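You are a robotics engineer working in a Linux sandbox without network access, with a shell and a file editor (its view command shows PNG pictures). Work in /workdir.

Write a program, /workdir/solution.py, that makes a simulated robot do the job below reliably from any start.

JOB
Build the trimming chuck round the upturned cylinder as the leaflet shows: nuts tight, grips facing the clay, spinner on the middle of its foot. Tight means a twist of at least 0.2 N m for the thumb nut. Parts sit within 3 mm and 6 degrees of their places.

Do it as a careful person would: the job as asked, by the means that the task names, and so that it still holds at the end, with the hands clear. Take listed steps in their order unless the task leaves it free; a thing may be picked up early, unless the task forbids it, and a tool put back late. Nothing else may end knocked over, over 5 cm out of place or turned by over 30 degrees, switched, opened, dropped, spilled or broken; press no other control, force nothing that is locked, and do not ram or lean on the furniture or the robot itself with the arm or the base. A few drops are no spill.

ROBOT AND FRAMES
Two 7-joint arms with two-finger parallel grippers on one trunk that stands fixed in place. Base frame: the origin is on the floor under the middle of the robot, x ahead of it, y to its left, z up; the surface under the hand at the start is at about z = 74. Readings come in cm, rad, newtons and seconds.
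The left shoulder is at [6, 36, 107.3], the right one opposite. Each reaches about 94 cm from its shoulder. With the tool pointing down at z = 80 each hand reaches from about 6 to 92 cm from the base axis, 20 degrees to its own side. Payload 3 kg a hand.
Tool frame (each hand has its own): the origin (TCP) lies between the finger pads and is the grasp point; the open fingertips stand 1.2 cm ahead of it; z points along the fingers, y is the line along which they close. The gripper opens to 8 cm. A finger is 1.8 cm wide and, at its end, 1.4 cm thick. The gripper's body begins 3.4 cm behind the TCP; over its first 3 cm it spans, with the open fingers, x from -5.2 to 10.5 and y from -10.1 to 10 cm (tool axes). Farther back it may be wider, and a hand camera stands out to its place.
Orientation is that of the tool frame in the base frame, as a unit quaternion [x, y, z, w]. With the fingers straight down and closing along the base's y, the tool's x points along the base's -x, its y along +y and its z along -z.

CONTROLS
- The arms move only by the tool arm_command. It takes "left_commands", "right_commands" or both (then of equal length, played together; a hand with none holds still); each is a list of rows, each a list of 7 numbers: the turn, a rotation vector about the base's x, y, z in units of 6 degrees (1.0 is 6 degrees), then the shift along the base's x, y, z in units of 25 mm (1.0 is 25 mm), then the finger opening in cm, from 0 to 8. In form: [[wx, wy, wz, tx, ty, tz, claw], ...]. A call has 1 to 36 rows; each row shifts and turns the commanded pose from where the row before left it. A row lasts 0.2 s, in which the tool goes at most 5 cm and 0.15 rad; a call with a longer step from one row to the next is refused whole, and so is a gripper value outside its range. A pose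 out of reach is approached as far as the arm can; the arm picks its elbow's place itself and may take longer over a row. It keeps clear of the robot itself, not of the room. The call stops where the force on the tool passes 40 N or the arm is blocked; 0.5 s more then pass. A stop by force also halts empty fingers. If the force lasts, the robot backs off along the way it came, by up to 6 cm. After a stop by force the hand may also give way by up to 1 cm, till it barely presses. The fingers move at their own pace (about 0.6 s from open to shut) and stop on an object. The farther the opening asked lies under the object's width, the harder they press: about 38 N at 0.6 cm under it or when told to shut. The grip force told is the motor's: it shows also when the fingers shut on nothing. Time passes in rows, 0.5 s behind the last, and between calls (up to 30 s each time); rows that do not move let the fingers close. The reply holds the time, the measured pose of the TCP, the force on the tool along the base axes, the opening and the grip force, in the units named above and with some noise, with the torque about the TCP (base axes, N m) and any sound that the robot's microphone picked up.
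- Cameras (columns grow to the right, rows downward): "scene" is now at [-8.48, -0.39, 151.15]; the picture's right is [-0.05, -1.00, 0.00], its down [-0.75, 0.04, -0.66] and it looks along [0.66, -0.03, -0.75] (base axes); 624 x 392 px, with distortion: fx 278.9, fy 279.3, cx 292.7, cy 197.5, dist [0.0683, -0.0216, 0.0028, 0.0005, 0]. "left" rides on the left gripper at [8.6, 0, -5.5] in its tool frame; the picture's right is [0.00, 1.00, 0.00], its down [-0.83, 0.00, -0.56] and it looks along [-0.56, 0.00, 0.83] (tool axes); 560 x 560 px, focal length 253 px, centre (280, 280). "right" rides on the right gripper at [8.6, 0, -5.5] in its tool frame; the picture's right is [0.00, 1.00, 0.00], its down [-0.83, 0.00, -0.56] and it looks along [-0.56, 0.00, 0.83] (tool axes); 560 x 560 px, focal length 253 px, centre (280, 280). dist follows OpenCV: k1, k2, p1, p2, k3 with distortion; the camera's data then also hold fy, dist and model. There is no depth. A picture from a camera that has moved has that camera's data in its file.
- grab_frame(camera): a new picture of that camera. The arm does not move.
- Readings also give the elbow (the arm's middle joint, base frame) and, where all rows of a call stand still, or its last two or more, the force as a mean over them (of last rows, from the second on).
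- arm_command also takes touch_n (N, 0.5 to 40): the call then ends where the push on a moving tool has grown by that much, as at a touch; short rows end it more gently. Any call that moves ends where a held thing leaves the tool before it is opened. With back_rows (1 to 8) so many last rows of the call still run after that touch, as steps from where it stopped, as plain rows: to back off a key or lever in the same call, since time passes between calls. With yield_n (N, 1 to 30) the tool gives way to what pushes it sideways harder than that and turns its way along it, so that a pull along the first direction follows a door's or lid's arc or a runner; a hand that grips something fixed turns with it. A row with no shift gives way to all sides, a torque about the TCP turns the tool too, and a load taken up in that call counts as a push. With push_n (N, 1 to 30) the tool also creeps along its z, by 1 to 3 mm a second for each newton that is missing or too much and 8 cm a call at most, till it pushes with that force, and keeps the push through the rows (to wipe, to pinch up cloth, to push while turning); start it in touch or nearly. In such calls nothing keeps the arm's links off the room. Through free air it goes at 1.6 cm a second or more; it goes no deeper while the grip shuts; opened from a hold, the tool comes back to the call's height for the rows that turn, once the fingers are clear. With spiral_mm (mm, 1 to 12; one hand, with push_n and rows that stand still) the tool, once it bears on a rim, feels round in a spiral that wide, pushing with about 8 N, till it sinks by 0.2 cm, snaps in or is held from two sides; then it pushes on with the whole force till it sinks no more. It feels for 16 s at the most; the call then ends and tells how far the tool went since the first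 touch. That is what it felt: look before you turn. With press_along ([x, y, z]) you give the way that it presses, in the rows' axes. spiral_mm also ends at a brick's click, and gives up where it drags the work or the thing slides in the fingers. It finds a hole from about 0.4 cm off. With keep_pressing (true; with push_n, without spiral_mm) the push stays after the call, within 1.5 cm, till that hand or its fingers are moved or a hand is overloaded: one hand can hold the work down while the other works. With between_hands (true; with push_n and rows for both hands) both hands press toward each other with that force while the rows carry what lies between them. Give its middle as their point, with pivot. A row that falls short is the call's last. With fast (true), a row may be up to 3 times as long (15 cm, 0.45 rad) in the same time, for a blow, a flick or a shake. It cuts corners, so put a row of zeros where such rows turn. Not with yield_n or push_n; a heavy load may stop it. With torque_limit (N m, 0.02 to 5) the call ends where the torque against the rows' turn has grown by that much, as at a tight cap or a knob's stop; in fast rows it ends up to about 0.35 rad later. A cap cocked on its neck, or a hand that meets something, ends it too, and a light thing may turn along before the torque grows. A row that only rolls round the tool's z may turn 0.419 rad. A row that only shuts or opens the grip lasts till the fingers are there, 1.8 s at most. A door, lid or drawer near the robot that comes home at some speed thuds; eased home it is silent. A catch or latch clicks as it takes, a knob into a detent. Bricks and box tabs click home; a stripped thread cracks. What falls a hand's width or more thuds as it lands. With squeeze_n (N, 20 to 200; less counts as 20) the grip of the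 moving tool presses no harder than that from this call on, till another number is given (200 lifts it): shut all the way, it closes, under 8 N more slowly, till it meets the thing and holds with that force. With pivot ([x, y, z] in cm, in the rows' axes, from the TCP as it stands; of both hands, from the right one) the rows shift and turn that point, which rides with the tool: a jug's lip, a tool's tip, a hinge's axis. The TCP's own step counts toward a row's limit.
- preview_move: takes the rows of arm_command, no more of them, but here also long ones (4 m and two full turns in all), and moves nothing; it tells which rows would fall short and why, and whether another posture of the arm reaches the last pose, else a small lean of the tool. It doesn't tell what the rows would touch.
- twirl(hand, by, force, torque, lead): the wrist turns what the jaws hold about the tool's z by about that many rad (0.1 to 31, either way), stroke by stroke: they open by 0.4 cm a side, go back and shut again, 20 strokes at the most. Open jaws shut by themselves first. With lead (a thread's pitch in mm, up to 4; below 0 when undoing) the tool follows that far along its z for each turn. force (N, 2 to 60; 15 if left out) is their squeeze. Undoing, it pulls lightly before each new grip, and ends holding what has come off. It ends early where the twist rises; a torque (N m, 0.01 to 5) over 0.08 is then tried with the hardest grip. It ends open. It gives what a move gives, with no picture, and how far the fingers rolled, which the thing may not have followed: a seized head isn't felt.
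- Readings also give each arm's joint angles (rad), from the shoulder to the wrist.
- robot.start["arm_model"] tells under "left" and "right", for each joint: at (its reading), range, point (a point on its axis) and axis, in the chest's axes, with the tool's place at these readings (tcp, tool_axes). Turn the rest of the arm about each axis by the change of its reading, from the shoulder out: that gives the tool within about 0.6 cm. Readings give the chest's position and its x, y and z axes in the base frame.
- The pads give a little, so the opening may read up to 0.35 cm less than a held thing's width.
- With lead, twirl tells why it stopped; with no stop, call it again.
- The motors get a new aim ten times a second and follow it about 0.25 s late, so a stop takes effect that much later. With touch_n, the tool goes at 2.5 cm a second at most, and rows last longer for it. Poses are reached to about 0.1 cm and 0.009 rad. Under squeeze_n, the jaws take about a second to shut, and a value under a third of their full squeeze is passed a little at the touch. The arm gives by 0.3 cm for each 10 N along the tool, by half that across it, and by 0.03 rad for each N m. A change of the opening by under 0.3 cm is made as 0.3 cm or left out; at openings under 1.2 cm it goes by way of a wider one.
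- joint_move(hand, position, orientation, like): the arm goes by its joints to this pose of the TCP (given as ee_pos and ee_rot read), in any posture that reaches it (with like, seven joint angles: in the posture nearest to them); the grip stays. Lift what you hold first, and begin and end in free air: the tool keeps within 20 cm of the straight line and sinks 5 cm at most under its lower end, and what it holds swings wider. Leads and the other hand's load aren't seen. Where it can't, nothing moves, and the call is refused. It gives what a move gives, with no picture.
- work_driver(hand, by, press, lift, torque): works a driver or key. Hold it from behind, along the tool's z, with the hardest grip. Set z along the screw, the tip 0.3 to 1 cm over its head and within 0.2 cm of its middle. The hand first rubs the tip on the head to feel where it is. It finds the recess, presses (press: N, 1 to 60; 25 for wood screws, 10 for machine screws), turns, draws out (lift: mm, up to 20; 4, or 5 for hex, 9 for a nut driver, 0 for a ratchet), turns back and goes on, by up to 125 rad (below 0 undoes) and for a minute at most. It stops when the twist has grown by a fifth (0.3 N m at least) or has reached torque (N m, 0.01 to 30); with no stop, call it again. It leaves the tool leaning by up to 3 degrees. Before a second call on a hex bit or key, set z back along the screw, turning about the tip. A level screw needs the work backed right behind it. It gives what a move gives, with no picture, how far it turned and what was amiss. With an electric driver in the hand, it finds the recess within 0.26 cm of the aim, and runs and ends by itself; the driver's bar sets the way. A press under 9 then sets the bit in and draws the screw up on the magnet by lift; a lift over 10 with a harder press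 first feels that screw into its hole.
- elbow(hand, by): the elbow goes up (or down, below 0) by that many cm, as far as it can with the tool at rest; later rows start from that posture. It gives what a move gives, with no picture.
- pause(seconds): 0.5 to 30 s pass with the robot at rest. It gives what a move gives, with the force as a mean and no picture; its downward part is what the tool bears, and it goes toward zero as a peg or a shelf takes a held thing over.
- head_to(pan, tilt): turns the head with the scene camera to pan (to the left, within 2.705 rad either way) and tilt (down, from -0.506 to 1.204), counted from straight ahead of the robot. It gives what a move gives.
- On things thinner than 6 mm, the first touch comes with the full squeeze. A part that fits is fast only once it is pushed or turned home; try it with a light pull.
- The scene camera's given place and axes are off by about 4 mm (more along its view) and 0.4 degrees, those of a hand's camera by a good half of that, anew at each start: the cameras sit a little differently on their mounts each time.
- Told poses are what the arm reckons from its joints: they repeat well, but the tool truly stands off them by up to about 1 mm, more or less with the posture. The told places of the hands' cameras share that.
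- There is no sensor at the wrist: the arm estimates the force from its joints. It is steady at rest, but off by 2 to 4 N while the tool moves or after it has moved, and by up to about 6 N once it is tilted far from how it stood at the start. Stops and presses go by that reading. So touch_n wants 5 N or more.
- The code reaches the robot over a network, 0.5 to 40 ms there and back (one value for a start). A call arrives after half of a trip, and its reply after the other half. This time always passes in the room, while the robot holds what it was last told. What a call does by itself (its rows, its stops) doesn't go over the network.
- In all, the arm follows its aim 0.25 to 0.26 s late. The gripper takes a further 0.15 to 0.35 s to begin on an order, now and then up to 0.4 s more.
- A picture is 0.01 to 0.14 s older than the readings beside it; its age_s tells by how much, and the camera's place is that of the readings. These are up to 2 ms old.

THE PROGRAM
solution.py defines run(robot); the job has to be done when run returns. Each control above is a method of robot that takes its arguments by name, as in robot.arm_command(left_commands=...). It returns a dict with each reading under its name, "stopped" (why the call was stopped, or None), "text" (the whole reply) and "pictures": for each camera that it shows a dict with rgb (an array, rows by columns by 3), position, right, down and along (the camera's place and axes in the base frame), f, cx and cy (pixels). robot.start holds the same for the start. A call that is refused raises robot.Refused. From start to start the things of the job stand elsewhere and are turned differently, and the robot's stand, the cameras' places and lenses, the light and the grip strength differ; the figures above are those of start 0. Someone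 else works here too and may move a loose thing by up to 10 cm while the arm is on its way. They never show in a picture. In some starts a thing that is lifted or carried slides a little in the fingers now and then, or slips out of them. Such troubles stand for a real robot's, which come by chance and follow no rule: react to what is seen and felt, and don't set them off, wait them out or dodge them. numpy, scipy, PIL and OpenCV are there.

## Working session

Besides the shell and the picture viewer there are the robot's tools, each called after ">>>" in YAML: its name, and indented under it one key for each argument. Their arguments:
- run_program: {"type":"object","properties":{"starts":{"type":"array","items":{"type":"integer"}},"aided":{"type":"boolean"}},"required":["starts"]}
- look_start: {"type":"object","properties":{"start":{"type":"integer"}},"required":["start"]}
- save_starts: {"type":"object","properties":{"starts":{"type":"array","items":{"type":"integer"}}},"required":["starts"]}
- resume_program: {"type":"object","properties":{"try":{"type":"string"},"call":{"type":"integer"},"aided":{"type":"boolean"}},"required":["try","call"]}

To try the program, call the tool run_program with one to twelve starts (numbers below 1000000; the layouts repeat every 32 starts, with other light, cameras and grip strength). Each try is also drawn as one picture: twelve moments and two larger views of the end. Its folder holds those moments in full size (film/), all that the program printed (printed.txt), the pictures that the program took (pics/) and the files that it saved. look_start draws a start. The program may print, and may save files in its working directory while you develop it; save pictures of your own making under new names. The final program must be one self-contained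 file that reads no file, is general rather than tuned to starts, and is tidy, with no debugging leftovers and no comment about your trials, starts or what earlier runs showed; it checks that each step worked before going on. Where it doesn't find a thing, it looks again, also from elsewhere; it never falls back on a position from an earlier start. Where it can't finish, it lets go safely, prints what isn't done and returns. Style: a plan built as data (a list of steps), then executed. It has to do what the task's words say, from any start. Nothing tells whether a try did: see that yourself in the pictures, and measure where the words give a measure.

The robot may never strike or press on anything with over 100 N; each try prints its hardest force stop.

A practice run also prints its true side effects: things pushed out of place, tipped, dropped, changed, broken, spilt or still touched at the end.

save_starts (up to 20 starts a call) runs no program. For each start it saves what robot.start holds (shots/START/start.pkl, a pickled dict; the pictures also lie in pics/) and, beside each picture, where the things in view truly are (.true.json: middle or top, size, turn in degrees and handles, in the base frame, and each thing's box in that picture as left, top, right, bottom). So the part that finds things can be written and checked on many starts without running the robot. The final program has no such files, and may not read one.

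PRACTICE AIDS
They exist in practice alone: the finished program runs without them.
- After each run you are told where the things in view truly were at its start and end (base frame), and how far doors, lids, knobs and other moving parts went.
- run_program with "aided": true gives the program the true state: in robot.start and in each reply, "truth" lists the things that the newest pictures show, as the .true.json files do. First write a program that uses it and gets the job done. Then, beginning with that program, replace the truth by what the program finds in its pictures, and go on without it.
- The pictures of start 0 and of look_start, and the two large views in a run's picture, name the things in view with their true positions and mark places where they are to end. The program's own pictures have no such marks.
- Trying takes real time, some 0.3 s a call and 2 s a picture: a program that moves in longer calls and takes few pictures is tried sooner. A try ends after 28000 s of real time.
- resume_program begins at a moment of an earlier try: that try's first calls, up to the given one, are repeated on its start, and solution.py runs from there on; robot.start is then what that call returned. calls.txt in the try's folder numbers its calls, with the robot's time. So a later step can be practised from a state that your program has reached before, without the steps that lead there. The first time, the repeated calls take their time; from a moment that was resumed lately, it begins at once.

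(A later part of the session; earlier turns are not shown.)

```bash
cd /workdir && cat src/50_arm.py src/60_planner.py src/70_plan.py
```

```text
# ------------------------------------------------------------------------------- the arms

def lean(T):
    return np.degrees(np.arccos(np.clip(-T[..., 2, 2], -1, 1)))


def backed(T, by):
    return shifted(T, -by * T[..., :3, 2])


def raised(T, by):
    return shifted(T, by * Z)


def skin_of(solids, step):
    return np.vstack([solid.surface(step)[:, :3] for solid in solids])


BODY_SKIN = np.vstack([skin_of(BODY[:1], 1.5), skin_of(BODY[1:], 0.6)])
FINGER_SKIN = skin_of(FINGER, 0.4)

# spare is the reach that is left, roll counts from the middle of the last joint's range, bend lies
# between the tool and the line from the shoulder, and swivel tips the plane of the two from upright.
Posture = namedtuple('Posture', 'wrist spare roll bend swivel')


class Arm:
    """One arm with its gripper and camera."""

    def __init__(self, robot, name):
        self.robot, self.name = robot, name
        self.side = 1 if name == 'left' else -1
        self.shoulder = np.array([6, 36 * self.side, 107.3])
        self.camera, self.bias = Camera(), np.zeros(3)
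        self.opening, self.load, self.load_width = 8, None, 0

    def read(self, reply):
        self.tool = pose(Rotation.from_quat(reply[self.name + '_ee_rot']).as_matrix(),
                         reply[self.name + '_ee_pos'] + self.bias)
        self.width = reply[self.name + '_gripper_width']
        self.force, self.torque = (np.array(reply[self.name + key]) for key in ('_wrist_force', '_ft_torque'))

    def look(self):
        view = View(self.robot.grab_frame(camera=self.name)['pictures'][self.name], self.camera, self.width)
        self.bias = self.bias + view.tool[:3, 3] - self.tool[:3, 3]
        self.tool = view.tool
        return view

    def posture(self, T):
        """How the arm stands in some tool poses."""
        along = T[..., :3, 2]
        flange = T[..., :3, 3] - 20.7 * along
        line = unit(flange - self.shoulder)
        out = unit(line - along * dot(line, along)[..., None])
        aside = unit(np.cross(Z, line))
        wrist = flange - 8.8 * out
        roll = np.degrees(np.arctan2(dot(out, T[..., :3, 1]), dot(out, T[..., :3, 0])))
        return Posture(wrist, 71.9 - norm(wrist - self.shoulder), wrap(roll + 180 + 45 * self.side),
                       angle(line, along), np.degrees(np.arctan2(dot(along, aside), dot(along, np.cross(aside, line)))))

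    def strain(self, T):
        """A cost for coming near the arm's limits; infinite beyond them."""
        _, spare, roll, bend, swivel = self.posture(T)
        cost = ramp(spare, 2.5, 0.2) + 0.6 * ramp(np.abs(roll), 100, 155) + ramp(bend, 50, 22) + (swivel / 40) ** 2
        return np.where((spare > 0.2) & (np.abs(roll) < 155) & (bend > 22) & (np.abs(swivel) < 60), cost, np.inf)

    def hand(self, tools, opening, load):
        """Balls (x, y, z, radius) that cover the hand, the wrist and a load in some tool poses."""
        finger = FINGER_SKIN + opening / 2 * Y
        groups = [(finger, 0), (finger * [-1, -1, 1], 0), (BODY_SKIN, 0.15)]
        if load:
            groups.append((apply(load.T, load.kind.shape.skin), 0))
        return np.vstack([np.c_[self.posture(np.array(tools)).wrist, np.full(len(tools), 6)]] + [
            np.c_[apply(T, points), np.full(len(points), radius)] for T in tools for points, radius in groups])

    def glide(self, A, B, step=4.0, degrees=7.0):
        """Poses from A to B, one for each row, that turn the way round which the wrist allows."""
        def split(T):
            tip = align(-Z, T[:3, 2])
            return rotvec(tip), bearing(-(tip.T @ T[:3, 0])), self.posture(T).roll + bearing(T[:3, 3] - self.shoulder)

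        (tip_a, yaw_a, wound_a), (tip_b, yaw_b, wound_b) = split(A), split(B)
        swing = wound_b - wound_a + wrap(yaw_b - yaw_a - wound_b + wound_a)
        count = int(max(apart(A, B)[0] / step, np.hypot(swing, norm(tip_b - tip_a)) / degrees)) + 1
        share = np.arange(1, count + 1) / count
        R = spin(tip_a + np.outer(share, tip_b - tip_a)) @ turn(Z, yaw_a + share * swing) @ DOWN
        return list(pose(R, A[:3, 3] + np.outer(share, B[:3, 3] - A[:3, 3])))

    def play(self, poses, **options):
        """Go through the poses, one a row.  Returns why the arm stopped early, or None."""
        poses = [self.tool] + list(poses)
        rows = [[*rotvec(B[:3, :3] @ A[:3, :3].T) / 6, *(B[:3, 3] - A[:3, 3]) / 2.5, self.opening]
                for A, B in zip(poses, poses[1:] + poses[-1:])]
        for k in range(0, len(rows), 36):
            reply = self.robot.arm_command(**{self.name + '_commands': np.array(rows[k:k + 36]).tolist()}, **options)
            self.read(reply)
            if reply['stopped']:
                return reply['stopped']
        return None

    def follow(self, poses, **options):
        """Go through the poses in free air."""
        stopped = self.play(poses, **options)
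        if stopped or not close(self.tool, poses[-1], 1.5, 6):
            raise Trouble(f'the {self.name} arm did not get there: {stopped or "it fell short"}')

    def go(self, T, step=2.0, **options):
        self.follow(self.glide(self.tool, T, step), **options)

    def settle(self, T):
        """Take out what is left of a miss."""
        for _ in range(2):
            if not close(self.tool, T, 0.025, 0.3):
                self.go(T, 0.5)

    def feel(self, T, newtons, step=0.2):
        """Go toward a pose till the hand meets something."""
        return self.play(self.glide(self.tool, T, step), touch_n=newtons)

    def set_fingers(self, opening, **options):
        self.opening = float(np.clip(opening, 0, 8))
        self.play([self.tool], **options)

# ------------------------------------------------------------------- choosing grasps and ways

# A Move takes a part with the tool at pick and lets it go with the tool at place: on its seat
# if it is final, else on a free spot of the table.  held is the part's pose in the tool frame.
Move = namedtuple('Move', 'cost part arm pick opening width held place final')
Holds = namedtuple('Holds', 'tool held width opening exact cost')
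PITCHES = span(56, 8)
NUT_OPENING = 3.5


def holds_on(part):
    """All the ways to close the fingers on a part.  A part that is taken askew turns into line with them."""
    kind, rows = part.kind, []
    for jaw, T, sign in itertools.product(kind.jaws, part.T @ kind.turns, (1, -1)):
        axis = sign * T[:3, :3] @ jaw.axis
        if abs(axis[2]) > 0.55:
            continue
        lines = [axis] + [unit(axis * [1, 1, 0])] * int(abs(axis[2]) > 0.15)
        if len(kind.turns) < 24:
            lines += [turn(Z, twist) @ lines[-1] for twist in (-30, -20, -10, 10, 20, 30) if abs(twist) * len(kind.turns) < 181]
        pitch, depth, play = lattice(PITCHES, jaw.depths, (0.9, 0.45)).T
        rise = 1.2 * np.cos(np.radians(pitch)) + 0.9 * np.abs(np.sin(np.radians(pitch))) - depth
        for line, (rank, centre) in itertools.product(lines, enumerate(apply(T, jaw.centres))):
            up, askew = unit(Z - line * line[2]), angle(axis, line)
            tool = pose(np.c_[np.cross(up, line), line, -up] @ turn(Y, pitch), centre + np.outer(rise, up))
            lined_up = pose(align(axis, line), centre) @ shifted(part.T, -centre)
            cost = (lean(tool) / 22) ** 2 + 1.5 * (jaw.depths[0] - depth) + 0.9 - play + 0.2 * rank + askew / 8
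            rows.append(np.c_[tool.reshape(-1, 16), (inverse(tool) @ lined_up).reshape(-1, 16), 0 * cost + jaw.width,
                              np.minimum(jaw.width + 2 * play + askew / 15, 8), 0 * cost + (jaw.exact and askew < 1), cost])
    rows = np.vstack(rows)
    rows = rows[np.unique((rows[:, np.r_[:16, 32:34]] * 50).round(), axis=0, return_index=True)[1]]
    return Holds(rows[:, :16].reshape(-1, 4, 4), rows[:, 16:32].reshape(-1, 4, 4), *rows[:, 32:].T)


def cheapest(costs, surcharge, tries=2500):
    """The index and sum of the least cost plus surcharge, which is dear to compute; (None, inf) if none."""
    best, least = None, np.inf
    for flat in np.argsort(costs, axis=None)[:tries]:
        index = np.unravel_index(flat, costs.shape)
        if costs[index] + (0 if best is None else 0.3) >= least:
            break
        total = costs[index] + surcharge(*index)
        if total < least:
            best, least = index, total
    return best, least


class Planner:
    """Chooses poses and ways that the arms can reach and that keep them clear of everything."""

    def __init__(self, world, arms):
        self.world, self.arms = world, arms
        self.shunned = []

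    def crowding(self, arm, tools, opening, solids, load=None):
        """A cost for how near the hand comes to the solids in these poses; infinite if too near."""
        if not np.isfinite(arm.strain(np.array(tools))).all():
            return np.inf
        balls, cost = arm.hand(tools, opening, load), 0.0
        balls = balls[np.argsort(balls[:, 2] - balls[:, 3])]
        bottoms = balls[:, 2] - balls[:, 3]
        for solid in solids:
            low = balls[:np.searchsorted(bottoms, solid.corners[:, 2].max() + solid.berth[1])]
            low = low[norm(low[:, :3] - solid.centre) < solid.radius + solid.berth[1] + low[:, 3]]
            if len(low):
                distance = (solid.distance(low[:, :3]) - low[:, 3]).min()
                if distance < solid.berth[0]:
                    return np.inf
                cost += 1.5 * ramp(distance, *solid.berth[::-1]) ** 2
        return cost

    def effort(self, arm, tools):
        """A cost for taking up tool poses: strain, the way there, and bad luck with them before."""
        distance, degrees = apart(tools, arm.tool)
        return (arm.strain(tools) + 0.4 * ramp(distance, 0, 60) + 0.4 * ramp(degrees, 0, 180)
                + sum(1.5 * close(tools, T, 1.5, 25) for T in self.shunned))

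    def pick_checker(self, arm, holds):
        solids = self.world.obstacles()

        @functools.cache
        def check(k):
            tool = holds.tool[k]
            return self.crowding(arm, [tool, backed(tool, 2), backed(tool, 5), raised(tool, 2)], holds.opening[k], solids)
        return check

    def placing(self, arm, part, held, tool, width):
        """The crowding where a part is set down from above and let go."""
        solids = self.world.obstacles(part) + [
            solid.at(tool @ held) for solid in part.kind.shape.solids]
        return self.crowding(arm, [raised(tool, h) for h in (0, 1.5, 4)], width + 0.8, solids)

    def mounting(self, part, seat):
        """The best move that takes a part straight to a seat, or None."""
        holds, moves = holds_on(part), []
        goals = raised(self.world.plate @ seat, part.kind.gap) @ part.kind.turns
        places = goals @ inverse(holds.held)[:, None]
        for arm in self.arms:
            picking, known = self.pick_checker(arm, holds), {}

            def surcharge(k, j):
                key = (places[k, j] * 20).round().astype(int).tobytes()
                if key not in known and picking(k) < np.inf:
                    known[key] = self.placing(arm, part, holds.held[k], places[k, j], holds.width[k])
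                return picking(k) + known.get(key, np.inf)

            costs = (np.where(holds.exact, holds.cost, np.inf) + self.effort(arm, holds.tool))[:, None] + (
                self.effort(arm, places) + (lean(places) / 12) ** 2)
            index, cost = cheapest(costs, surcharge, 20000)
            if index:
                k = index[0]
                moves.append(Move(cost, part, arm, holds.tool[k], holds.opening[k], holds.width[k], holds.held[k],
                                  places[index], True))
        return min(moves, key=first, default=None)

    def free_spots(self, part):
        """The clearest spots on the table before the plate, where both arms reach."""
        spots = lattice(np.arange(40, 54, 2), np.arange(-16, 28, 2), [TABLE + 0.5])
        room = np.min([solid.distance(spots) for solid in self.world.obstacles(part) if solid is not TABLE_TOP], 0)
        values = np.minimum(room, 11) - 0.1 * np.abs(spots[:, 1] - 4) + 10
        return [spot - 0.5 * Z for spot in itertools.islice(peaks(np.where(room > 4, values, 0), spots, 8, 0), 3)]

    def release_costs(self, kind, held):
        """For each hold and each pitch of the tool: what it costs to let the part go like that."""
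        pitches = span(60, 3)
        ups = (DOWN @ turn(Y, pitches))[:, 2] @ held[..., :3, :3]
        tilts = np.degrees(np.arccos(np.clip([(ups @ twins.T).max(-1) for twins in kind.ups], -1, 1)))
        turns_left = np.array([angle(rest[2], Z) / 90 for rest in kind.rests])[tilts.argmin(0)]
        tilt = tilts.min(0)
        cost = 20 * turns_left + 2 * (tilt / kind.settle) ** 2 + (pitches / 30) ** 2
        return pitches, np.where(tilt < kind.settle, cost, np.inf), turns_left

    def setting_down(self, arm, part, held, width):
        """The best tool pose to set a held part down on the table, as (cost, pose)."""
        pitches, costs, _ = self.release_costs(part.kind, held)
        spots = self.free_spots(part)
        choices = lattice(range(len(pitches)), range(0, 360, 30), range(len(spots)), (0.05, 0.4, 0.8))
        pitch, spot, drop = choices[:, 0].astype(int), choices[:, 2].astype(int), choices[:, 3]
        if not spots:
            return np.inf, None
        R = turn(Z, choices[:, 1]) @ DOWN @ turn(Y, pitches[pitch]) @ held[:3, :3]
        height = -(R[:, 2] @ part.kind.shape.corners.T).min(1)
        tools = pose(R, np.array(spots)[spot] + np.outer(height + drop, Z)) @ inverse(held)
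        costs = costs[pitch] + self.effort(arm, tools) + 0.3 * spot + 3 * drop
        index, cost = cheapest(costs, lambda k: self.placing(arm, part, held, tools[k], width), 400)
        return cost, index and tools[index]

    def staging(self, part):
        """The best move that takes a part to a free spot, as near upright as one move can, or None."""
        holds, moves = holds_on(part), []
        least = self.release_costs(part.kind, holds.held)[1].min(1)
        for arm in self.arms:
            picking, known, places = self.pick_checker(arm, holds), {}, {}

            def surcharge(k):
                if picking(k) == np.inf:
                    return np.inf
                key = (inverse(holds.held[k])[2] * 20).round().astype(int).tobytes()
                if key not in known:
                    known[key] = self.setting_down(arm, part, holds.held[k], holds.width[k])[0]
                return picking(k) + max(known[key] - least[k] - 1, 0)

            index, cost = cheapest(holds.cost + least + self.effort(arm, holds.tool), surcharge)
            if index:
                k = index[0]
                moves.append(Move(cost + 5 - 0.8 * least[k], part, arm, holds.tool[k], holds.opening[k], holds.width[k], holds.held[k],
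                                  None, False))
        return min(moves, key=first, default=None)

    def next_move(self, parts, seat, detours):
        """The best move for one of the parts.  Detours by the table grow dearer as they add up."""
        direct = min(filter(None, (self.mounting(part, seat) for part in parts)), key=first, default=None)
        if direct and direct.cost < 6:
            return direct
        moves = [move._replace(cost=move.cost + (4 * detours if move.part.kind.lying(move.part.T)[0] == 0 else 0))
                 for move in map(self.staging, parts) if move]
        return min(moves + [direct] * bool(direct), key=first, default=None)

    def lookout(self, arm, point, distance, without=(), avoid=()):
        """A tool pose, unlike those to avoid, from which the camera sees a point, as (cost, pose)."""
        axis = np.cross(unit((point - arm.shoulder) * [1, 1, 0]), Z)
        yaw, tip, back = lattice(range(0, 360, 20), (0, 15, 30, 45), (0, 4, 9)).T
        tools = backed(pose(turn(axis, tip) @ turn(Z, yaw) @ DOWN, point), distance + back[:, None])
        costs = (self.effort(arm, tools) + (tip / 22) ** 2 + 0.15 * back
                 + sum(4 * ramp(apart(tools, T)[1], 75, 20) for T in avoid))
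        screens, solids, around = self.world.screens(*without), self.world.obstacles(), point + circle(1.2, 0.3, 8)

        def surcharge(k):
            eye = (tools[k] @ CAMERA_MOUNT)[:3, 3]
            hidden = np.any([solid.hides(eye, around) for solid in screens], 0).mean()
            return 5 * hidden + 2 * self.crowding(arm, [tools[k], raised(tools[k], 2)], 8, solids)

        index, cost = cheapest(costs, surcharge)
        return cost, index and tools[index]

    def route(self, arm, goal):
        """Poses, one for each row, that take the tool to a goal clear of everything."""
        start, solids = arm.tool, self.world.obstacles()
        opening = arm.width if arm.load else max(arm.width, arm.opening)
        hang = 1.2 if arm.load is None else arm.load.kind.shape.radius + norm(arm.load.T[:3, 3])

        def over(T, height, farthest=200):
            return pose(T[:3, :3], [min(T[0, 3], farthest), T[1, 3], max(T[2, 3], height)])

        ways = [[]] * int(close(start, goal, 7, 45))
        for height, farthest in itertools.product(np.array([0, 4, 9]) + 86 + hang, (200, 70, 55)):
            ways.append([over(start, height), over(start, height, farthest), over(goal, height, farthest), over(goal, height)])
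        ways += [[over(backed(start, 8), 90 + hang, farthest), over(backed(goal, 8), 90 + hang, farthest)] for farthest in (200, 55)]
        best, least = None, np.inf
        for rank, via in enumerate(ways):
            if 0.3 * rank >= least:
                break
            poses = [start]
            for T in via + [goal]:
                if not close(poses[-1], T, 0.01, 0.1):
                    poses += arm.glide(poses[-1], T)
            inner = [T for T in poses[1:-1] if not close(T, start, 1, 3)]
            cost = 0.3 * rank + (self.crowding(arm, inner, opening, solids, arm.load) if inner else 0)
            if cost < least:
                best, least = poses[1:] or [goal], cost
        if best is None:
            raise Trouble(f'no clear way for the {arm.name} arm')
        return best

    def strokes(self, nut, degrees):
        """The best way to turn a nut, as (cost, arm, first tool pose in the nut's frame, stroke), or None."""
        solids, options = self.world.obstacles(), [(np.inf, None)]
        for pitch, arm in itertools.product(sorted(span(32, 4), key=abs), self.arms):
            if (pitch / 12) ** 2 > min(options, key=first)[0]:
                break
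            holds = pose(turn(Z, -12.0 * np.arange(30)) @ DOWN @ turn(Y, pitch), 0.95 * Z)
            tools = nut @ holds
            costs = arm.strain(tools) + [self.crowding(arm, [T, raised(T, 3)], NUT_OPENING, solids) for T in tools]
            for start, steps in itertools.product(range(0, 30, 3), range(2, 16)):
                worst = costs[np.arange(start, start + steps + 1) % 30].max()
                options.append((worst + (pitch / 12) ** 2 + degrees / steps / 120 + self.effort(arm, tools[start]),
                                arm, holds[start], 12 * steps))
        best = min(options, key=first)
        return best if best[1] else None
# ------------------------------------------------------------------------------- the plan

Step = namedtuple('Step', 'action kind seat')


def seat_at(way, radius, height):
    """A part's place in the plate's frame."""
    return pose(turn(Z, way)) @ pose(p=(radius, 0, height))


NUT_TRAVEL, NUT_PITCH = 0.6, 0.1
PLAN = [
    *(Step('mount', 'slider', seat_at(way, 7.4, 0.9)) for way in WAYS),
    *(step for way in WAYS for step in (Step('mount', 'nut', seat_at(way, STUD_RADIUS, 2.54 + NUT_TRAVEL)),
                                        Step('tighten', 'nut', seat_at(way, STUD_RADIUS, 2.54)))),
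    Step('mount', 'cushion', seat_at(0, 0, 0.5)),
    *(Step('mount', 'rod', seat_at(way, 5.4, 3.0)) for way in WAYS),
    Step('mount', 'cylinder', seat_at(0, 0, 5.25)),
    *(Step('mount', 'grip', seat_at(way, 4.7, 5.6)) for way in WAYS),
    Step('mount', 'spinner', seat_at(0, 0, 10.17)),
]
```

```bash
cd /workdir && cat src/80_job.py src/90_dev.py
```

```text
# ------------------------------------------------------------------------------- the work

SURVEY = {'left': [(46, 22, 102), (72, 22, 100), (72, 45, 100), (48, 48, 102)],
          'right': [(46, -5, 102), (70, -8, 100), (72, -35, 100), (46, -35, 102)]}
PARKING = {'left': pose(DOWN, (37, 42, 105)), 'right': pose(DOWN, (37, -36, 105))}


class Job:
    """Carries out the steps of the plan, checking each and recovering from mishaps."""

    def __init__(self, robot):
        self.robot, self.world = robot, World()
        self.arms = [Arm(robot, 'right'), Arm(robot, 'left')]
        self.planner = Planner(self.world, self.arms)
        self.rest()

    def rest(self):
        reply = self.robot.pause(seconds=0.5)
        for arm in self.arms:
            arm.read(reply)

    def travel(self, arm, goal):
        """Take an arm to a pose, with the other arm out of its way."""
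        for other in self.arms:
            if other is not arm:
                self.park(other)
        arm.follow(self.planner.route(arm, goal))

    def park(self, arm):
        if not close(arm.tool, PARKING[arm.name], 2, 10):
            arm.follow(self.planner.route(arm, PARKING[arm.name]))

    def look_at(self, point, distance, without=(), avoid=(), arms=None):
        """Take a picture of a point from a free place.  Returns the arm and its view."""
        cost, tool, arm = min(((*self.planner.lookout(arm, point, distance, without, avoid), arm)
                               for arm in arms or self.arms), key=first)
        if tool is None:
            raise Trouble('there is no place to look from')
        arm.opening = 8
        self.travel(arm, tool)
        return arm, arm.look()

    # ---- finding things

    def survey(self):
        """Look over the table, calibrate both cameras on the plate, and find all parts."""
        world, views = self.world, []
        for arm in self.arms:
            arm.go(PARKING[arm.name], 4)
        for arm in self.arms:
            for point in SURVEY[arm.name]:
                arm.go(pose(DOWN, point), 4)
                views.append(arm.look())
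            arm.go(PARKING[arm.name], 4)
        world.find_fixtures(views)
        for arm in self.arms:
            near = []
            for _ in range(4):
                near.append(self.look_at(world.plate[:3, 3], 14, avoid=[view.tool for view in near], arms=[arm])[1])
            world.set_plate(calibrate(arm.camera, fit(PLATE, world.plate, near, world.clutter(), LEVEL), near))
            views += near
            note('mount', arm.name, arm.camera.mount[:3, 3], rotvec(arm.camera.mount[:3, :3]), T=world.plate)
        world.parts = [Part(KINDS['rod'], slot) for slot in world.slots]
        for name in ('cylinder', 'slider', 'grip', 'cushion', 'spinner', 'nut'):
            world.search(KINDS[name], views)
        note('survey', len(world.parts))

    def seek(self, kind, near):
        """Look for the missing parts of a kind: around a point first, then all over the table."""
        middle, views = self.world.plate[:3, 3], []
        everywhere = lattice((44, 66, 88), middle[1] + span(48, 16), [TABLE])
        around = near * [1, 1, 0] + circle(10, TABLE, 4, phase=45)
        for points in ([near], around, *np.array_split(everywhere[np.argsort(norm(everywhere - near))], 3)):
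            for point in points:
                point = point * [1, 1, 0] + (self.world.ground(point[None])[0] + 1) * Z
                if min(solid.distance(point) for solid in self.world.walls + self.world.furniture[-1:]) > 1:
                    with contextlib.suppress(Trouble):
                        views.append(self.look_at(point, 20, avoid=[view.tool for view in views[-1:]])[1])
            if views and not self.world.search(kind, views):
                return
        if not self.world.loose(kind):
            raise Hopeless(f'no {kind.name} can be found')

    def find_plate_again(self):
        views, middle = [], self.world.plate[:3, 3]
        for _ in range(2):
            views.append(self.look_at(middle, 22, avoid=[view.tool for view in views])[1])
        self.world.find_plate(middle, views)

    def check_on(self, part, views):
        """Measure a loose part anew; if it is gone, look for it and start the step afresh."""
        if not self.world.follow(part, views):
            self.world.parts.remove(part)
            self.lost = part
            raise Trouble(f'the {part.kind.name} is not where it was')

    # ---- handling parts

    def take(self, part, choose):
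        """Look at a part, grasp it as choose() says, and lift it.  Returns the move."""
        arm, view = self.look_at(part.middle, 9, [part])
        views = {arm: [view]}
        self.check_on(part, [view])
        for _ in range(4):
            move = choose()
            if move is None:
                raise Trouble(f'the {part.kind.name} cannot be taken')
            arm, before = move.arm, part.T
            note('move', part.kind.name, arm.name, move.final, round(move.cost, 1), 'lean', round(lean(move.pick)),
                 move.final and round(lean(move.place)), 'open', move.opening)
            arm.opening = max(move.opening, 6)
            self.travel(arm, backed(move.pick, 5))
            views.setdefault(arm, []).append(arm.look())
            self.check_on(part, views[arm][-2:])
            if close(before, part.T, 0.25, 4):
                break
        pick = part.T @ inverse(before) @ move.pick
        self.planner.shunned.append(pick)
        arm.opening = move.opening
        arm.go(backed(pick, 4))
        arm.settle(backed(pick, 4))
        if arm.feel(pick, 8, 0.5):
            raise Trouble(f'the fingers met something by the {part.kind.name}')
        arm.settle(pick)
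        arm.set_fingers(0, squeeze_n=part.kind.squeeze)
        note('gripped', round(arm.width, 2), arm.force)
        if not -0.6 < arm.width - move.width < 0.35:
            raise Trouble(f'the fingers did not close on the {part.kind.name} as they should')
        self.planner.shunned.pop()
        self.world.parts.remove(part)
        self.lost, arm.load, arm.load_width = part, Part(part.kind, move.held), arm.width
        arm.go(raised(arm.tool, 4.5), 1)
        return move

    def measure_load(self, arm, view):
        """Find how the load sits in the fingers."""
        load, axes = arm.load, view.tool[:3, :3]
        shape, expected = load.kind.shape, view.tool @ load.T
        T = fit(shape, expected, [view], (), (0.5, 0.05, 0.5, 1, 10, 1), axes, 0.5)
        snug = fit(shape, expected, [view], (), (0.3, 0.05, 0.04, 0.5, 0.7, 0.5), axes, 0.3)
        good, fair = (match(shape, guess, [view]) or -1 for guess in (T, snug))
        if fair > good - 0.08:
            good, T = fair, snug
        note('load', round(good, 2), round(fair, 2), (T[:3, 3] - expected[:3, 3]) @ axes, rotvec(T[:3, :3] @ expected[:3, :3].T) @ axes, T=T)
        if good < load.kind.clear - 0.15:
            raise Trouble(f'the {load.kind.name} sits badly in the fingers')
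        load.T = inverse(view.tool) @ T

    def let_go(self, arm, rise):
        """Open the fingers a little and leave upward.  Returns the part, loose where it was let go."""
        part = Part(arm.load.kind, arm.tool @ arm.load.T)
        self.world.parts.append(part)
        arm.load = self.lost = None
        arm.set_fingers(arm.width + 0.9)
        arm.go(raised(arm.tool, rise), 1)
        return part

    def set_down(self, arm):
        """Put the load on a free spot of the table."""
        kind = arm.load.kind
        place = self.planner.setting_down(arm, arm.load, arm.load.T, arm.width)[1]
        if place is None:
            raise Hopeless(f'there is no place to put the {kind.name} down')
        note('set down', round(lean(place)), place[:3, 3])
        self.travel(arm, raised(place, 4))
        arm.settle(raised(place, 4))
        arm.feel(raised(place, -0.1), 6, 0.3)
        part = self.let_go(arm, 5)
        R = align(kind.lying(part.T)[1], Z) @ part.T[:3, :3]
        part.T = pose(R, [*part.T[:2, 3], TABLE + kind.height(R)])

    def insert(self, arm, move, seat):
        """Bring the load over its seat, measure both, and lower it by touch till it is home."""
        kind, world = arm.load.kind, self.world
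        seat = seat @ kind.turns[apart(world.plate @ seat @ kind.turns, move.place @ move.held)[1].argmin()]
        aside = 0.4 * (kind.shape is GRIP) * (world.plate @ seat)[:3, 0]
        self.travel(arm, shifted(move.place, (kind.travel + 3) * Z + aside))
        for attempt in range(3):
            view = arm.look()
            self.measure_load(arm, view)
            world.refit_plate([view], world.clutter() + kind.shape.at(view.tool @ arm.load.T))
            place = self.aim(kind, seat, view) @ inverse(arm.load.T)
            if self.planner.placing(arm, arm.load, arm.load.T, raised(place, kind.gap + 0.3), arm.width) == np.inf:
                raise Trouble(f'the {kind.name} has shifted too far in the fingers')
            above = raised(place, kind.travel + 0.4)
            if aside.any():
                arm.go(shifted(above, aside), 0.7)
            arm.go(above, 0.7)
            arm.settle(above)
            end = raised(place, kind.gap or -0.25)
            arm.feel(end, 6)
            note('touch', round(arm.tool[2, 3] - place[2, 3], 2), arm.force, (arm.tool - place)[:2, 3])
            if kind.push > 6:
                arm.feel(raised(place, -1), kind.push, 0.1)
                note('push', round(arm.tool[2, 3] - place[2, 3], 2), arm.force)
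            if attempt and arm.tool[2, 3] - place[2, 3] > kind.gap + 0.25 < kind.travel:
                arm.play([arm.tool], push_n=max(kind.push, 8), spiral_mm=2, press_along=[0, 0, -1])
                arm.feel(shifted(arm.tool, (end - arm.tool)[2, 3] * Z), 6)
                note('spiral', round(arm.tool[2, 3] - place[2, 3], 2), arm.force, (arm.tool - place)[:2, 3])
            if arm.tool[2, 3] - place[2, 3] < kind.gap + 0.25:
                arm.play([raised(arm.tool, 0.025 * max(abs(arm.force[2]) - 3, 0))])
                return
            arm.go(raised(place, kind.travel + 3), 1)
        raise Trouble(f'the {kind.name} does not go in')

    def aim(self, kind, seat, view):
        """Where a part has to go; the spinner follows the cylinder as it stands."""
        goal = self.world.plate @ seat
        if kind.shape is SPINNER:
            cylinder = next(part for part in self.world.parts if part.kind.shape is CYLINDER)
            goal[:2, 3] = cylinder.middle[:2]
        return goal

    def is_home(self, part, seat, views):
        """Whether the views show a part on its seat.  If so, it counts as mounted."""
        kind, screens = part.kind, self.world.screens(part)
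        goal = kind.twin(self.world.plate @ seat, part.T)
        T = fit(kind.shape, goal, views, screens, (0.3, 0.3, 0.05, 1, 1, 10), slack=0.3)
        good = match(kind.shape, T, views, screens) or -1
        note('home', kind.name, round(good, 2), (T - goal)[:3, 3], rotvec(T[:3, :3] @ goal[:3, :3].T), T=T)
        home = good > kind.clear and close(T, goal, 0.2, 4 if len(kind.turns) < 10 else 20)
        part.T, part.seat = T, inverse(self.world.plate) @ T if home else None
        return home

    def clear_way(self, works, keep, near):
        """Move aside a loose part that stands in the way of something."""
        for part in sorted(self.world.loose(), key=lambda part: min(norm(part.middle - point) for point in near))[:7]:
            if part not in keep:
                self.world.parts.remove(part)
                helps = works()
                self.world.parts.append(part)
                if helps and self.planner.staging(part):
                    return self.set_down(self.take(part, lambda: self.planner.staging(part)).arm)
        raise Trouble('the way is blocked')

    # ---- the steps

    def mount(self, kind, seat, attempt):
        """One attempt to put a part of a kind on its seat.  Returns whether it is there."""
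        world, planner = self.world, self.planner
        if not world.loose(kind):
            self.seek(kind, world.plate[:3, 3])
        strays = [part for part in world.loose() if norm((part.T - world.plate)[:2, 3]) < PLATE_RADIUS]
        for part in strays:
            if part.kind is not kind:
                return self.set_down(self.take(part, lambda: planner.staging(part)).arm)
        parts = strays or world.loose(kind)
        move = planner.next_move(parts, seat, attempt)
        if move is None:
            for part in parts:
                self.check_on(part, [self.look_at(part.middle, 9, [part])[1]])
            move = planner.next_move(parts, seat, attempt)
        if move is None or not move.final and attempt > 2 and not planner.mounting(move.part, seat):
            return self.clear_way(lambda: planner.next_move(parts, seat, 9), parts, [part.middle for part in parts])
        part = move.part
        move = self.take(part, lambda: planner.next_move([part], seat, attempt))
        if not move.final:
            return self.set_down(move.arm)
        self.insert(move.arm, move, seat)
        part = self.let_go(move.arm, kind.travel + 3 + 2 * (kind.shape is CYLINDER))
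        move.arm.set_fingers(6)
        views = [move.arm.look()]
        world.refit_plate(views, world.clutter())
        if not self.is_home(part, seat, views):
            views.append(self.look_at(part.middle, 9, [part], [views[0].tool], [move.arm])[1])
            world.refit_plate(views, world.clutter())
            if not self.is_home(part, seat, views):
                self.check_on(part, views)
        return part.seat is not None

    def gauge(self, arm, nut, seat):
        """Measure how high a nut stands on its stud and how it is turned."""
        world, view = self.world, arm.look()
        world.refit_plate([view], world.clutter())
        heights = (world.plate @ seat)[:3, 3] + np.outer(np.arange(0, 0.8, 0.1), Z)
        good, T = best_fit(NUT, [(R, heights) for R in nut.kind.orientations[0]], [view], world.screens(nut),
                           (0.02, 0.02, 0.5, 0.5, 0.5, 15), 0.2, 3)
        note('gauge', round(good, 2), (T - world.plate @ seat)[:3, 3], T=T)
        if good < nut.kind.clear:
            raise Trouble('the nut is not seen on its stud')
        nut.T = nut.kind.twin(pose(turn(Z, bearing(T[:, 0])), T[:3, 3]), nut.T)
        nut.seat = inverse(world.plate) @ nut.T

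    def turn_nut(self, nut, seat, degrees):
        """Turn a nut with the hardest grip, stroke by stroke.  Returns how far it lagged, up to whole flats."""
        def seated():
            return self.world.plate @ pose(nut.seat[:3, :3], seat[:3, 3])

        def turned(by):
            return seated() @ pose(turn(Z, -by), -NUT_PITCH * by / 360 * Z) @ hold

        if not self.planner.strokes(seated(), degrees):
            self.clear_way(lambda: self.planner.strokes(seated(), degrees), [], [nut.middle])
            raise Trouble('something stood in the way of the nut')
        _, arm, hold, sweep = self.planner.strokes(seated(), degrees)
        note('strokes', arm.name, round(lean(turned(0))), sweep)
        arm.opening = 6
        self.travel(arm, raised(turned(0), 4))
        self.gauge(arm, nut, seat)
        arm.opening = NUT_OPENING
        arm.go(raised(turned(0), 2))
        arm.settle(raised(turned(0), 2))
        if arm.feel(turned(0), 8, 0.5):
            raise Trouble('the fingers met something by the nut')
        arm.settle(turned(0))
        count = int(np.ceil(degrees / sweep))
        arc = [turned(by) for by in np.linspace(0, degrees / count, int(degrees / count / 8) + 2)]
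        for stroke in range(count):
            if stroke:
                arm.follow(arc[-2::-1])
            arm.set_fingers(0, squeeze_n=200)
            if not 2 < arm.width < 2.8:
                raise Trouble('the fingers missed the nut')
            arm.follow(arc[1:])
            note('stroke', stroke, arm.width, arm.torque, arm.force)
            arm.set_fingers(NUT_OPENING)
        arm.go(raised(arm.tool, 4), 1)
        arm.set_fingers(6)
        before = nut.seat
        self.gauge(arm, nut, seat)
        return (bearing(nut.seat[:, 0]) - bearing(before[:, 0]) + degrees) % 36

    def tighten(self, kind, seat, attempt):
        """One attempt to screw a nut down.  Returns whether it is tight.

        The hardest grip slips over the nut's corners at about 0.4 N m, so a nut that is down and
        stays behind in a last short stroke is tight.
        """
        nut = min((part for part in self.world.parts if part.kind is kind and part.seat is not None),
                  key=lambda part: apart(part.seat, seat)[0])
        self.turn_nut(nut, seat, 360 * (max((nut.seat - seat)[2, 3], 0) / NUT_PITCH + 0.5))
        if (nut.seat - seat)[2, 3] > 0.12:
            return False
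        lag = self.turn_nut(nut, seat, 24)
        note('lag', round(lag))
        return 12 < lag < 30

    def recover(self, trouble):
        """Get the hands free and the picture of the table right again after a mishap."""
        self.rest()
        for arm in self.arms:
            if arm.load and arm.width < arm.load_width - 0.5:
                self.lost.T, arm.load = arm.tool @ arm.load.T, None
            if not arm.load and arm.opening == 0:
                arm.set_fingers(arm.width + 1)
            if arm.tool[2, 3] < 90:
                arm.play(arm.glide(arm.tool, raised(backed(arm.tool, 1), 5), 1))
            if arm.load:
                self.set_down(arm)
        if isinstance(trouble, Moved):
            self.find_plate_again()
        if self.lost:
            self.seek(self.lost.kind, self.lost.middle)
            self.lost = None

    def carry_out(self, step):
        """Attempt a step till it is done."""
        action, trouble = getattr(self, step.action), None
        self.planner.shunned, self.lost = [], None
        for attempt in range(14):
            try:
                if trouble:
                    self.recover(trouble)
                trouble = None
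                if action(KINDS[step.kind], step.seat, attempt):
                    return
            except (Trouble, self.robot.Refused) as error:
                print(f'{step.action} {step.kind}: {error}')
                trouble = error
        raise Hopeless('too many attempts')

    def withdraw(self):
        """Let go of anything held and park both hands."""
        for _ in range(3):
            with contextlib.suppress(Trouble, Hopeless, self.robot.Refused):
                self.lost = None
                if any(arm.load or arm.opening == 0 for arm in self.arms):
                    self.recover(None)
                for arm in self.arms:
                    self.park(arm)
                return


def run(robot):
    job, steps = Job(robot), list(PLAN)
    try:
        job.survey()
        while steps:
            job.carry_out(steps[0])
            steps.pop(0)
    except (Trouble, Hopeless) as error:
        print(f'Stopped: {error}.  Not done: ' + ', '.join(f'{step.action} {step.kind}' for step in steps))
    job.withdraw()

# ---- development only
import pickle, time, traceback, sys
np.set_printoptions(precision=2, suppress=True, linewidth=200)
_LOG = open('log.txt', 'w'); _STATE = {'truth': [], 't': 0, 'calls': 0, 'pics': 0, 't0': time.time()}
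def note(*words, T=None):
    extra = ''
    if T is not None and _STATE['truth']:
        t = min(_STATE['truth'], key=lambda t: norm(T[:3, 3] - t['centre']))
        extra = f"| true {t['name'].split()[-1]} err {T[:3, 3] - t['centre']} yaw {bearing(T[:, 0]):.0f}/{t['yaw']} tilt {angle(T[:3, 2], Z):.0f}/{t['tilt']}"
    elif T is not None:
        extra = f"| at {T[:3, 3]} yaw {bearing(T[:, 0]):.0f} tilt {angle(T[:3, 2], Z):.0f}"
    print(f"[{_STATE['t']:.0f}s c{_STATE['calls']} p{_STATE['pics']}]", *[np.round(w, 2) if isinstance(w, float) else w for w in words], extra, file=_LOG, flush=True)
class _Spy:
    def __init__(self, robot): self._r = robot; self.Refused = robot.Refused; self.start = robot.start
    def __getattr__(self, name):
        def call(**kw):
            _STATE['calls'] += 1
            r = getattr(self._r, name)(**kw)
            _STATE['t'] = r.get('t', _STATE['t'])
            if name == 'grab_frame':
                _STATE['pics'] += 1; _STATE['truth'] = r.get('truth') or []
                h = kw['camera']; pickle.dump(dict(n=_STATE['pics'], cam=h, pic=r['pictures'][h], truth=r.get('truth'), width=_STATE.get(h)), _PICS); _PICS.flush()
            for h in ('left', 'right'):
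                if h + '_gripper_width' in r: _STATE[h] = r[h + '_gripper_width']
                if h + '_elbow' in r: _STATE['elbow'] = min(_STATE.get('elbow', 0), r[h + '_elbow'][1])
            for k in r:
                if 'sound' in k or 'heard' in k: note('SOUND', k, r[k])
            if r.get('stopped') and 'as much as was asked' not in r['stopped']: note('STOP', r['stopped'])
            return r
        return call
_PICS = open('pics.pkl', 'wb')
_run, _carry, _print = run, Job.carry_out, print
def _carry_out(self, step):
    note('=====', step.action, step.kind, round(bearing(step.seat[:, 0])))
    pickle.dump(dict(world=self.world, mounts=[(a.camera, a.bias) for a in self.arms]), open(f"state{_STATE['calls']}.pkl", 'wb')) if False else None
    _carry(self, step)
Job.carry_out = _carry_out
def print(*a, **k):
    _print(*a, **k)
    if 'file' not in k: note('!!!', *a)
def run(robot):
    try: _run(_Spy(robot))
    except Exception: print(traceback.format_exc()[-1200:])
    print(f"t {_STATE['t']:.0f} calls {_STATE['calls']} pics {_STATE['pics']} real {time.time() - _STATE['t0']:.0f} cpu {time.process_time():.0f} elbow {_STATE['elbow']}")
```

```bash
cd /workdir && cat dev.py ed.py lg.sh u3.py u4.py u7.py; ls; ls runs; ls runs/018* | head -50
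```

```text
import glob,pickle,json,time,sys,os
for f in sorted(glob.glob('/workdir/src/[0-8]*.py')): exec(compile(open(f).read(),f,'exec'))
from mont import mont
def note(*a,**k): pass
np.set_printoptions(precision=2,suppress=True,linewidth=200)
def load(path):
    L=pickle.load(open(path,'rb')); cams={'left':Camera(),'right':Camera()}
    for l in L: l['view']=View(l['pic'],cams[l['cam']],l['read'][l['cam']+'_gripper_width'])
    return L,cams
def truth(L): return list({(t['name'],tuple(t['centre'])):t for l in L for t in l['truth']}.values())
def draw(view,items,centre=None,r=None,size=400,screens=(),meas=True):
    if centre is None: c=np.array([279.5,279.5]); r=280
    else:
        c,z=view.project(np.array(centre)); r=r*view.f/z
    k=size/(2*r); M=np.array([[k,0,size/2-k*c[0]],[0,k,size/2-k*c[1]]])
    im=cv2.warpAffine(view.rgb,M,(size,size),flags=cv2.INTER_CUBIC).clip(0,255).astype(np.uint8)
    for shape,T in items:
        e=trace(shape,T,view,screens)
        if len(e.points)==0: continue
        for p,o,s in zip(e.pixels,e.outline,e.sort):
            q=(M[:,:2]@p+M[:,2])*16; cv2.circle(im,(int(q[0]),int(q[1])),14,(0,255,0) if o else (255,0,255) if s>1 else (0,255,255),-1,cv2.LINE_AA,4)
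    return im
def label(im,t): cv2.putText(im,t,(3,14),0,.45,(255,255,255),1,cv2.LINE_AA); return im
SH=dict(slider=SLIDER,nut=NUT,rod=ROD,grip=GRIP,spinner=SPINNER,cushion=CUSHION,cyl=CYLINDER)
def kind_of(n): return ([k for k in SH if k in n]+[None])[0]
def calibrated(f):
    L,cams=load(f); t=[t for t in truth(L) if 'plate' in t['name']][0]; P={}
    for h in cams:
        V=[l['view'] for l in L if l['cam']==h and l['tag'] in('plate','stud')]
        if V: P[h]=calibrate(cams[h],pose(turn(Z,t['yaw']+90),t['centre'][:2]+[TABLE+PLATE_HEIGHT]),V)
    return L,cams,P
def truth_of(s):
    seen={}
    for c in ['scene','left','right']:
        for t in json.load(open(f'shots/{s}/pics/000_{c}.true.json'))['things']: seen[(t['name'],tuple(t['centre']))]=t
    return list(seen.values())
def fake_world(TR):
    w=World(); pl=[t for t in TR if 'plate' in t['name']][0]
    TR=list(TR)
    if sum('rod' in t['name'] for t in TR)<3:
        b=max([t for t in TR if 'board' in t['name']],key=lambda t:t['centre'][1]); r=[t for t in TR if 'rod' in t['name']][0]; TR.remove(r); B=pose(turn(Z,wrap(r['yaw'],90)),b['centre'][:2]+[74.9])
        TR+=[dict(r,centre=list((B@q)[:3,3])) for q in ROD_SLOTS]
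    rods=sorted([np.array(t['centre']) for t in TR if 'rod' in t['name']],key=lambda p:p[1])
    yaw=bearing(rods[2]-rods[0])-90; B=pose(turn(Z,yaw),rods[1])@pose(p=(-10,0,-3))
    lx=min((66,71),key=lambda v:abs(v-B[0,3])); ly=B[1,3]-26.5
    w.boards=BOARD.at(B)+BOARD.at(pose(p=(lx,ly-26.5,74.9))); w.furniture=[s.at(B) for s in [RACK]+PEGS]+LEAFLET.at(pose(p=(lx+25.5,ly,74)))
    w.walls=[box((lx+34.5,300),(-300,300),(0,300),berth=(1,3)),box((-100,300),(-300,ly-70),(0,300),berth=(1,4))]
    w.cloth=[Solid(circle(10,73,12)+[lx-1,ly+56,0],circle(7,79,12)+[lx-1,ly+56,0],berth=(-1.2,1))]
    w.set_plate(pose(turn(Z,pl['yaw']+90),pl['centre'][:2]+[TABLE+PLATE_HEIGHT]))
    for t in TR:
        k=[KINDS[n] for n in KINDS if n in t['name'] and 'board' not in t['name']]
        if not k: continue
        k=k[0]; c=np.array(t['centre']); R=turn(Z,t['yaw']+(18 if k.name=='nut' else 0))
        if t['tilt']>60: R=R@turn(X,90)
        elif t['tilt']:
            a=circle(k.shape.radius,0,48); h=w.ground(c+a); e=unit(np.cross((h-h.mean())@a,Z)); R=turn(e,t['tilt'])@R
        w.parts.append(Part(k,pose(R,c)))
    return w
def pics(run):
    """views of a dev run by number, with cameras calibrated as in the run"""
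    L={}; cams={'left':Camera(),'right':Camera()}
    with open(f'runs/{run}/pics.pkl','rb') as f:
        while True:
            try: d=pickle.load(f)
            except EOFError: break
            L[d['n']]=d
    for l in open(f'runs/{run}/log.txt'):
        w=l.replace('[',' ').replace(']',' ').split()
        if len(w)>10 and w[3]=='mount' and w[4] in cams: v=np.array(w[5:11],float); cams[w[4]].mount=pose(spin(v[3:]),v[:3])
    for n in range(1,9): View(L[n]['pic'],cams[L[n]['cam']],8)
    def view(n): 
        v=View(L[n]['pic'],cams[L[n]['cam']],L[n]['width']); v.truth=L[n]['truth']; return v
    view.count=len(L)
    return view
def sub(f,a,b,c=1):
    f='/workdir/src/'+f if not f.startswith('/') else f
    s=open(f).read(); assert a in s,(f,a); assert c==0 or s.count(a)==1,(f,a,s.count(a)); open(f,'w').write(s.replace(a,b))
#!/bin/bash
# lg.sh run pattern_from [n]
grep -v ' stroke ' runs/$1/log.txt | sed 's/; the commanded pose is now the measured one//; s/| true //; s/  */ /g; s/\[ /[/g' | awk -v p="$2" -v n=${3:-40} 'index($0,p){f=1} f&&c++<n' | cut -c1-170
exec(open('dev.py').read())
import re
D=[]
for run in ['018_start%d'%s for s in (2,3,4,6,7,9,10,13)]:
    V=pics(run)
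    for l in open(f'runs/{run}/log.txt'):
        w=l.split()
        if w[3] in('follow','home','load') and 'true' in l:
            n=int(w[2][1:-1]); v=V(n); name=l.split('true ')[1].split()[0]
            if w[3]!='load' and name!=w[4]: continue
            T=[t for t in v.truth if t['name'].endswith(name)]
            t=min(T,key=lambda t:norm(np.array(t['centre'])-v.tool[:3,3]-3*v.tool[:3,2]))
            v.maps={}; v.rgb=v.rgb.round().astype(np.uint8)
            D.append(dict(run=run,n=n,what=w[3],name=name,t=t,view=v))
[pickle.dump([d for d in D if d['name']==k],open(f'/tmp/D_{k}.pkl','wb')) for k in KINDS]
from collections import Counter; print(Counter((d['what'],d['name']) for d in D))
exec(open('dev.py').read())
def data(k):
    D=pickle.load(open(f'/tmp/D_{k}.pkl','rb'))
    for d in D: d['view'].rgb=d['view'].rgb.astype(np.float32)
    return D
def tp(d): return pose(turn(Z,d['t']['yaw']+18*(d['name']=='nut')),d['t']['centre'])
def ground_of(d,h): return min((74,74.9),key=lambda g:abs(g+h-d['t']['centre'][2]))
def tune(build,p0,G,h,rounds=2,step=.04):
    p=dict(p0); Ts=[tp(d) for d in G]
    def score(p,keep=False):
        S=build(**p); out=[]
        for k,d in enumerate(G):
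            T=Ts[k].copy(); T[2,3]=ground_of(d,h(p))+h(p)
            T=fit(S,T,[d['view']],(),(1,1,.001,.01,.01,5),slack=.2); out.append(match(S,T,[d['view']]) or 0)
            if keep: Ts[k]=T
        return np.mean(out)
    for r in range(rounds):
        for k in p:
            s0=score(p,True); a,b=(score({**p,k:p[k]+e}) for e in(-step,step))
            c=a-2*s0+b; p[k]=round(p[k]+(np.clip(step*(a-b)/(2*c),-1.5*step,1.5*step) if c<0 else step*np.sign(b-a)),3)
        print(round(score(p,True),3),p,flush=True)
    S=build(**p); dz=[(fit(S,T,[d['view']])-T)[2,3] for T,d in zip(Ts,G)]
    print('free dz',np.mean(dz).round(2),np.std(dz).round(2),'xy err',np.mean([(T-tp(d))[:2,3]@T[:2,:2] for T,d in zip(Ts,G)],0))
def flat(k,h,n=20):
    G=[d for d in data(k) if d['what']=='follow' and d['t']['tilt']==0 and abs(ground_of(d,h)+h-d['t']['centre'][2])<.07 and norm(np.array(d['t']['centre'])-d['view'].tool[:3,3])<11]
    return G[::max(1,len(G)//n)]
exec(open('u4.py').read())
for k in sys.argv[1:]:
    S=KINDS[k].shape; rows=[]
    for d in data(k):
        if d['what']!='load' or d['t']['tilt']>3: continue
        v=d['view']; A=v.tool[:3,:3]; T0=tp(d)
        c=(T0[:3,3]-v.tool[:3,3])@A; T0=shifted(T0,-c[1]*A[:,1])
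        ps=[]
        for s in ((.5,.05,.5,1,10,1),(.3,.05,.004,.2,.05,.5),(.5,.05,.5,.2,.05,.5)):
            T=fit(S,T0,[v],(),s,A,.4); ps+=[match(S,T,[v]) or -1,*((T-T0)[:3,3]@A)[[0,2]],(rotvec(T[:3,:3]@T0[:3,:3].T)@A)[1]]
        rows.append(ps)
    rows=np.array(rows); print(k,len(rows)); print(' mean',rows.mean(0)); print(' std ',rows.std(0)); print(' max ',np.abs(rows).max(0))
__pycache__
base.py
build.sh
c1.py
c2.py
c3.py
dev.py
ed.py
lg.sh
m1.py
m2.py
m3.py
mont.py
mounts.pkl
pics
q5.npy
runs
shots
solution.py
src
start0
t1.py
t10.py
t11.py
t12.py
t13.py
t14.py
t15.py
t16.py
t2.py
t3.py
t4.py
t5.py
t6.py
t7.py
t8.py
t9.py
tab.py
u1.py
u2.py
u3.py
u4.py
u5.py
u6.py
u7.py
u8.py
u9.py
v
002_start1
003_start0
004_start0
005_start2
006_start2
007_start2
008_start2
009_start2
010_start2
011_start2
012_start0
012_start1
012_start3
012_start4
012_start5
012_start7
013_start15
013_start6
014_start15
014_start6
015_start6
016_start6
017_start6
018_start10
018_start13
018_start2
018_start3
018_start4
018_start6
018_start7
018_start9
019_start10
runs/018_start10:
calls.txt
film
film.png
log.txt
pics
pics.pkl
printed.txt
solution.py

runs/018_start13:
calls.txt
film
film.png
log.txt
pics
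pics.pkl
printed.txt
solution.py

runs/018_start2:
calls.txt
film
film.png
log.txt
pics
pics.pkl
printed.txt
solution.py

runs/018_start3:
calls.txt
film
film.png
log.txt
pics
pics.pkl
printed.txt
solution.py

runs/018_start4:
calls.txt
film
film.png
log.txt
pics
pics.pkl
printed.txt
solution.py
```

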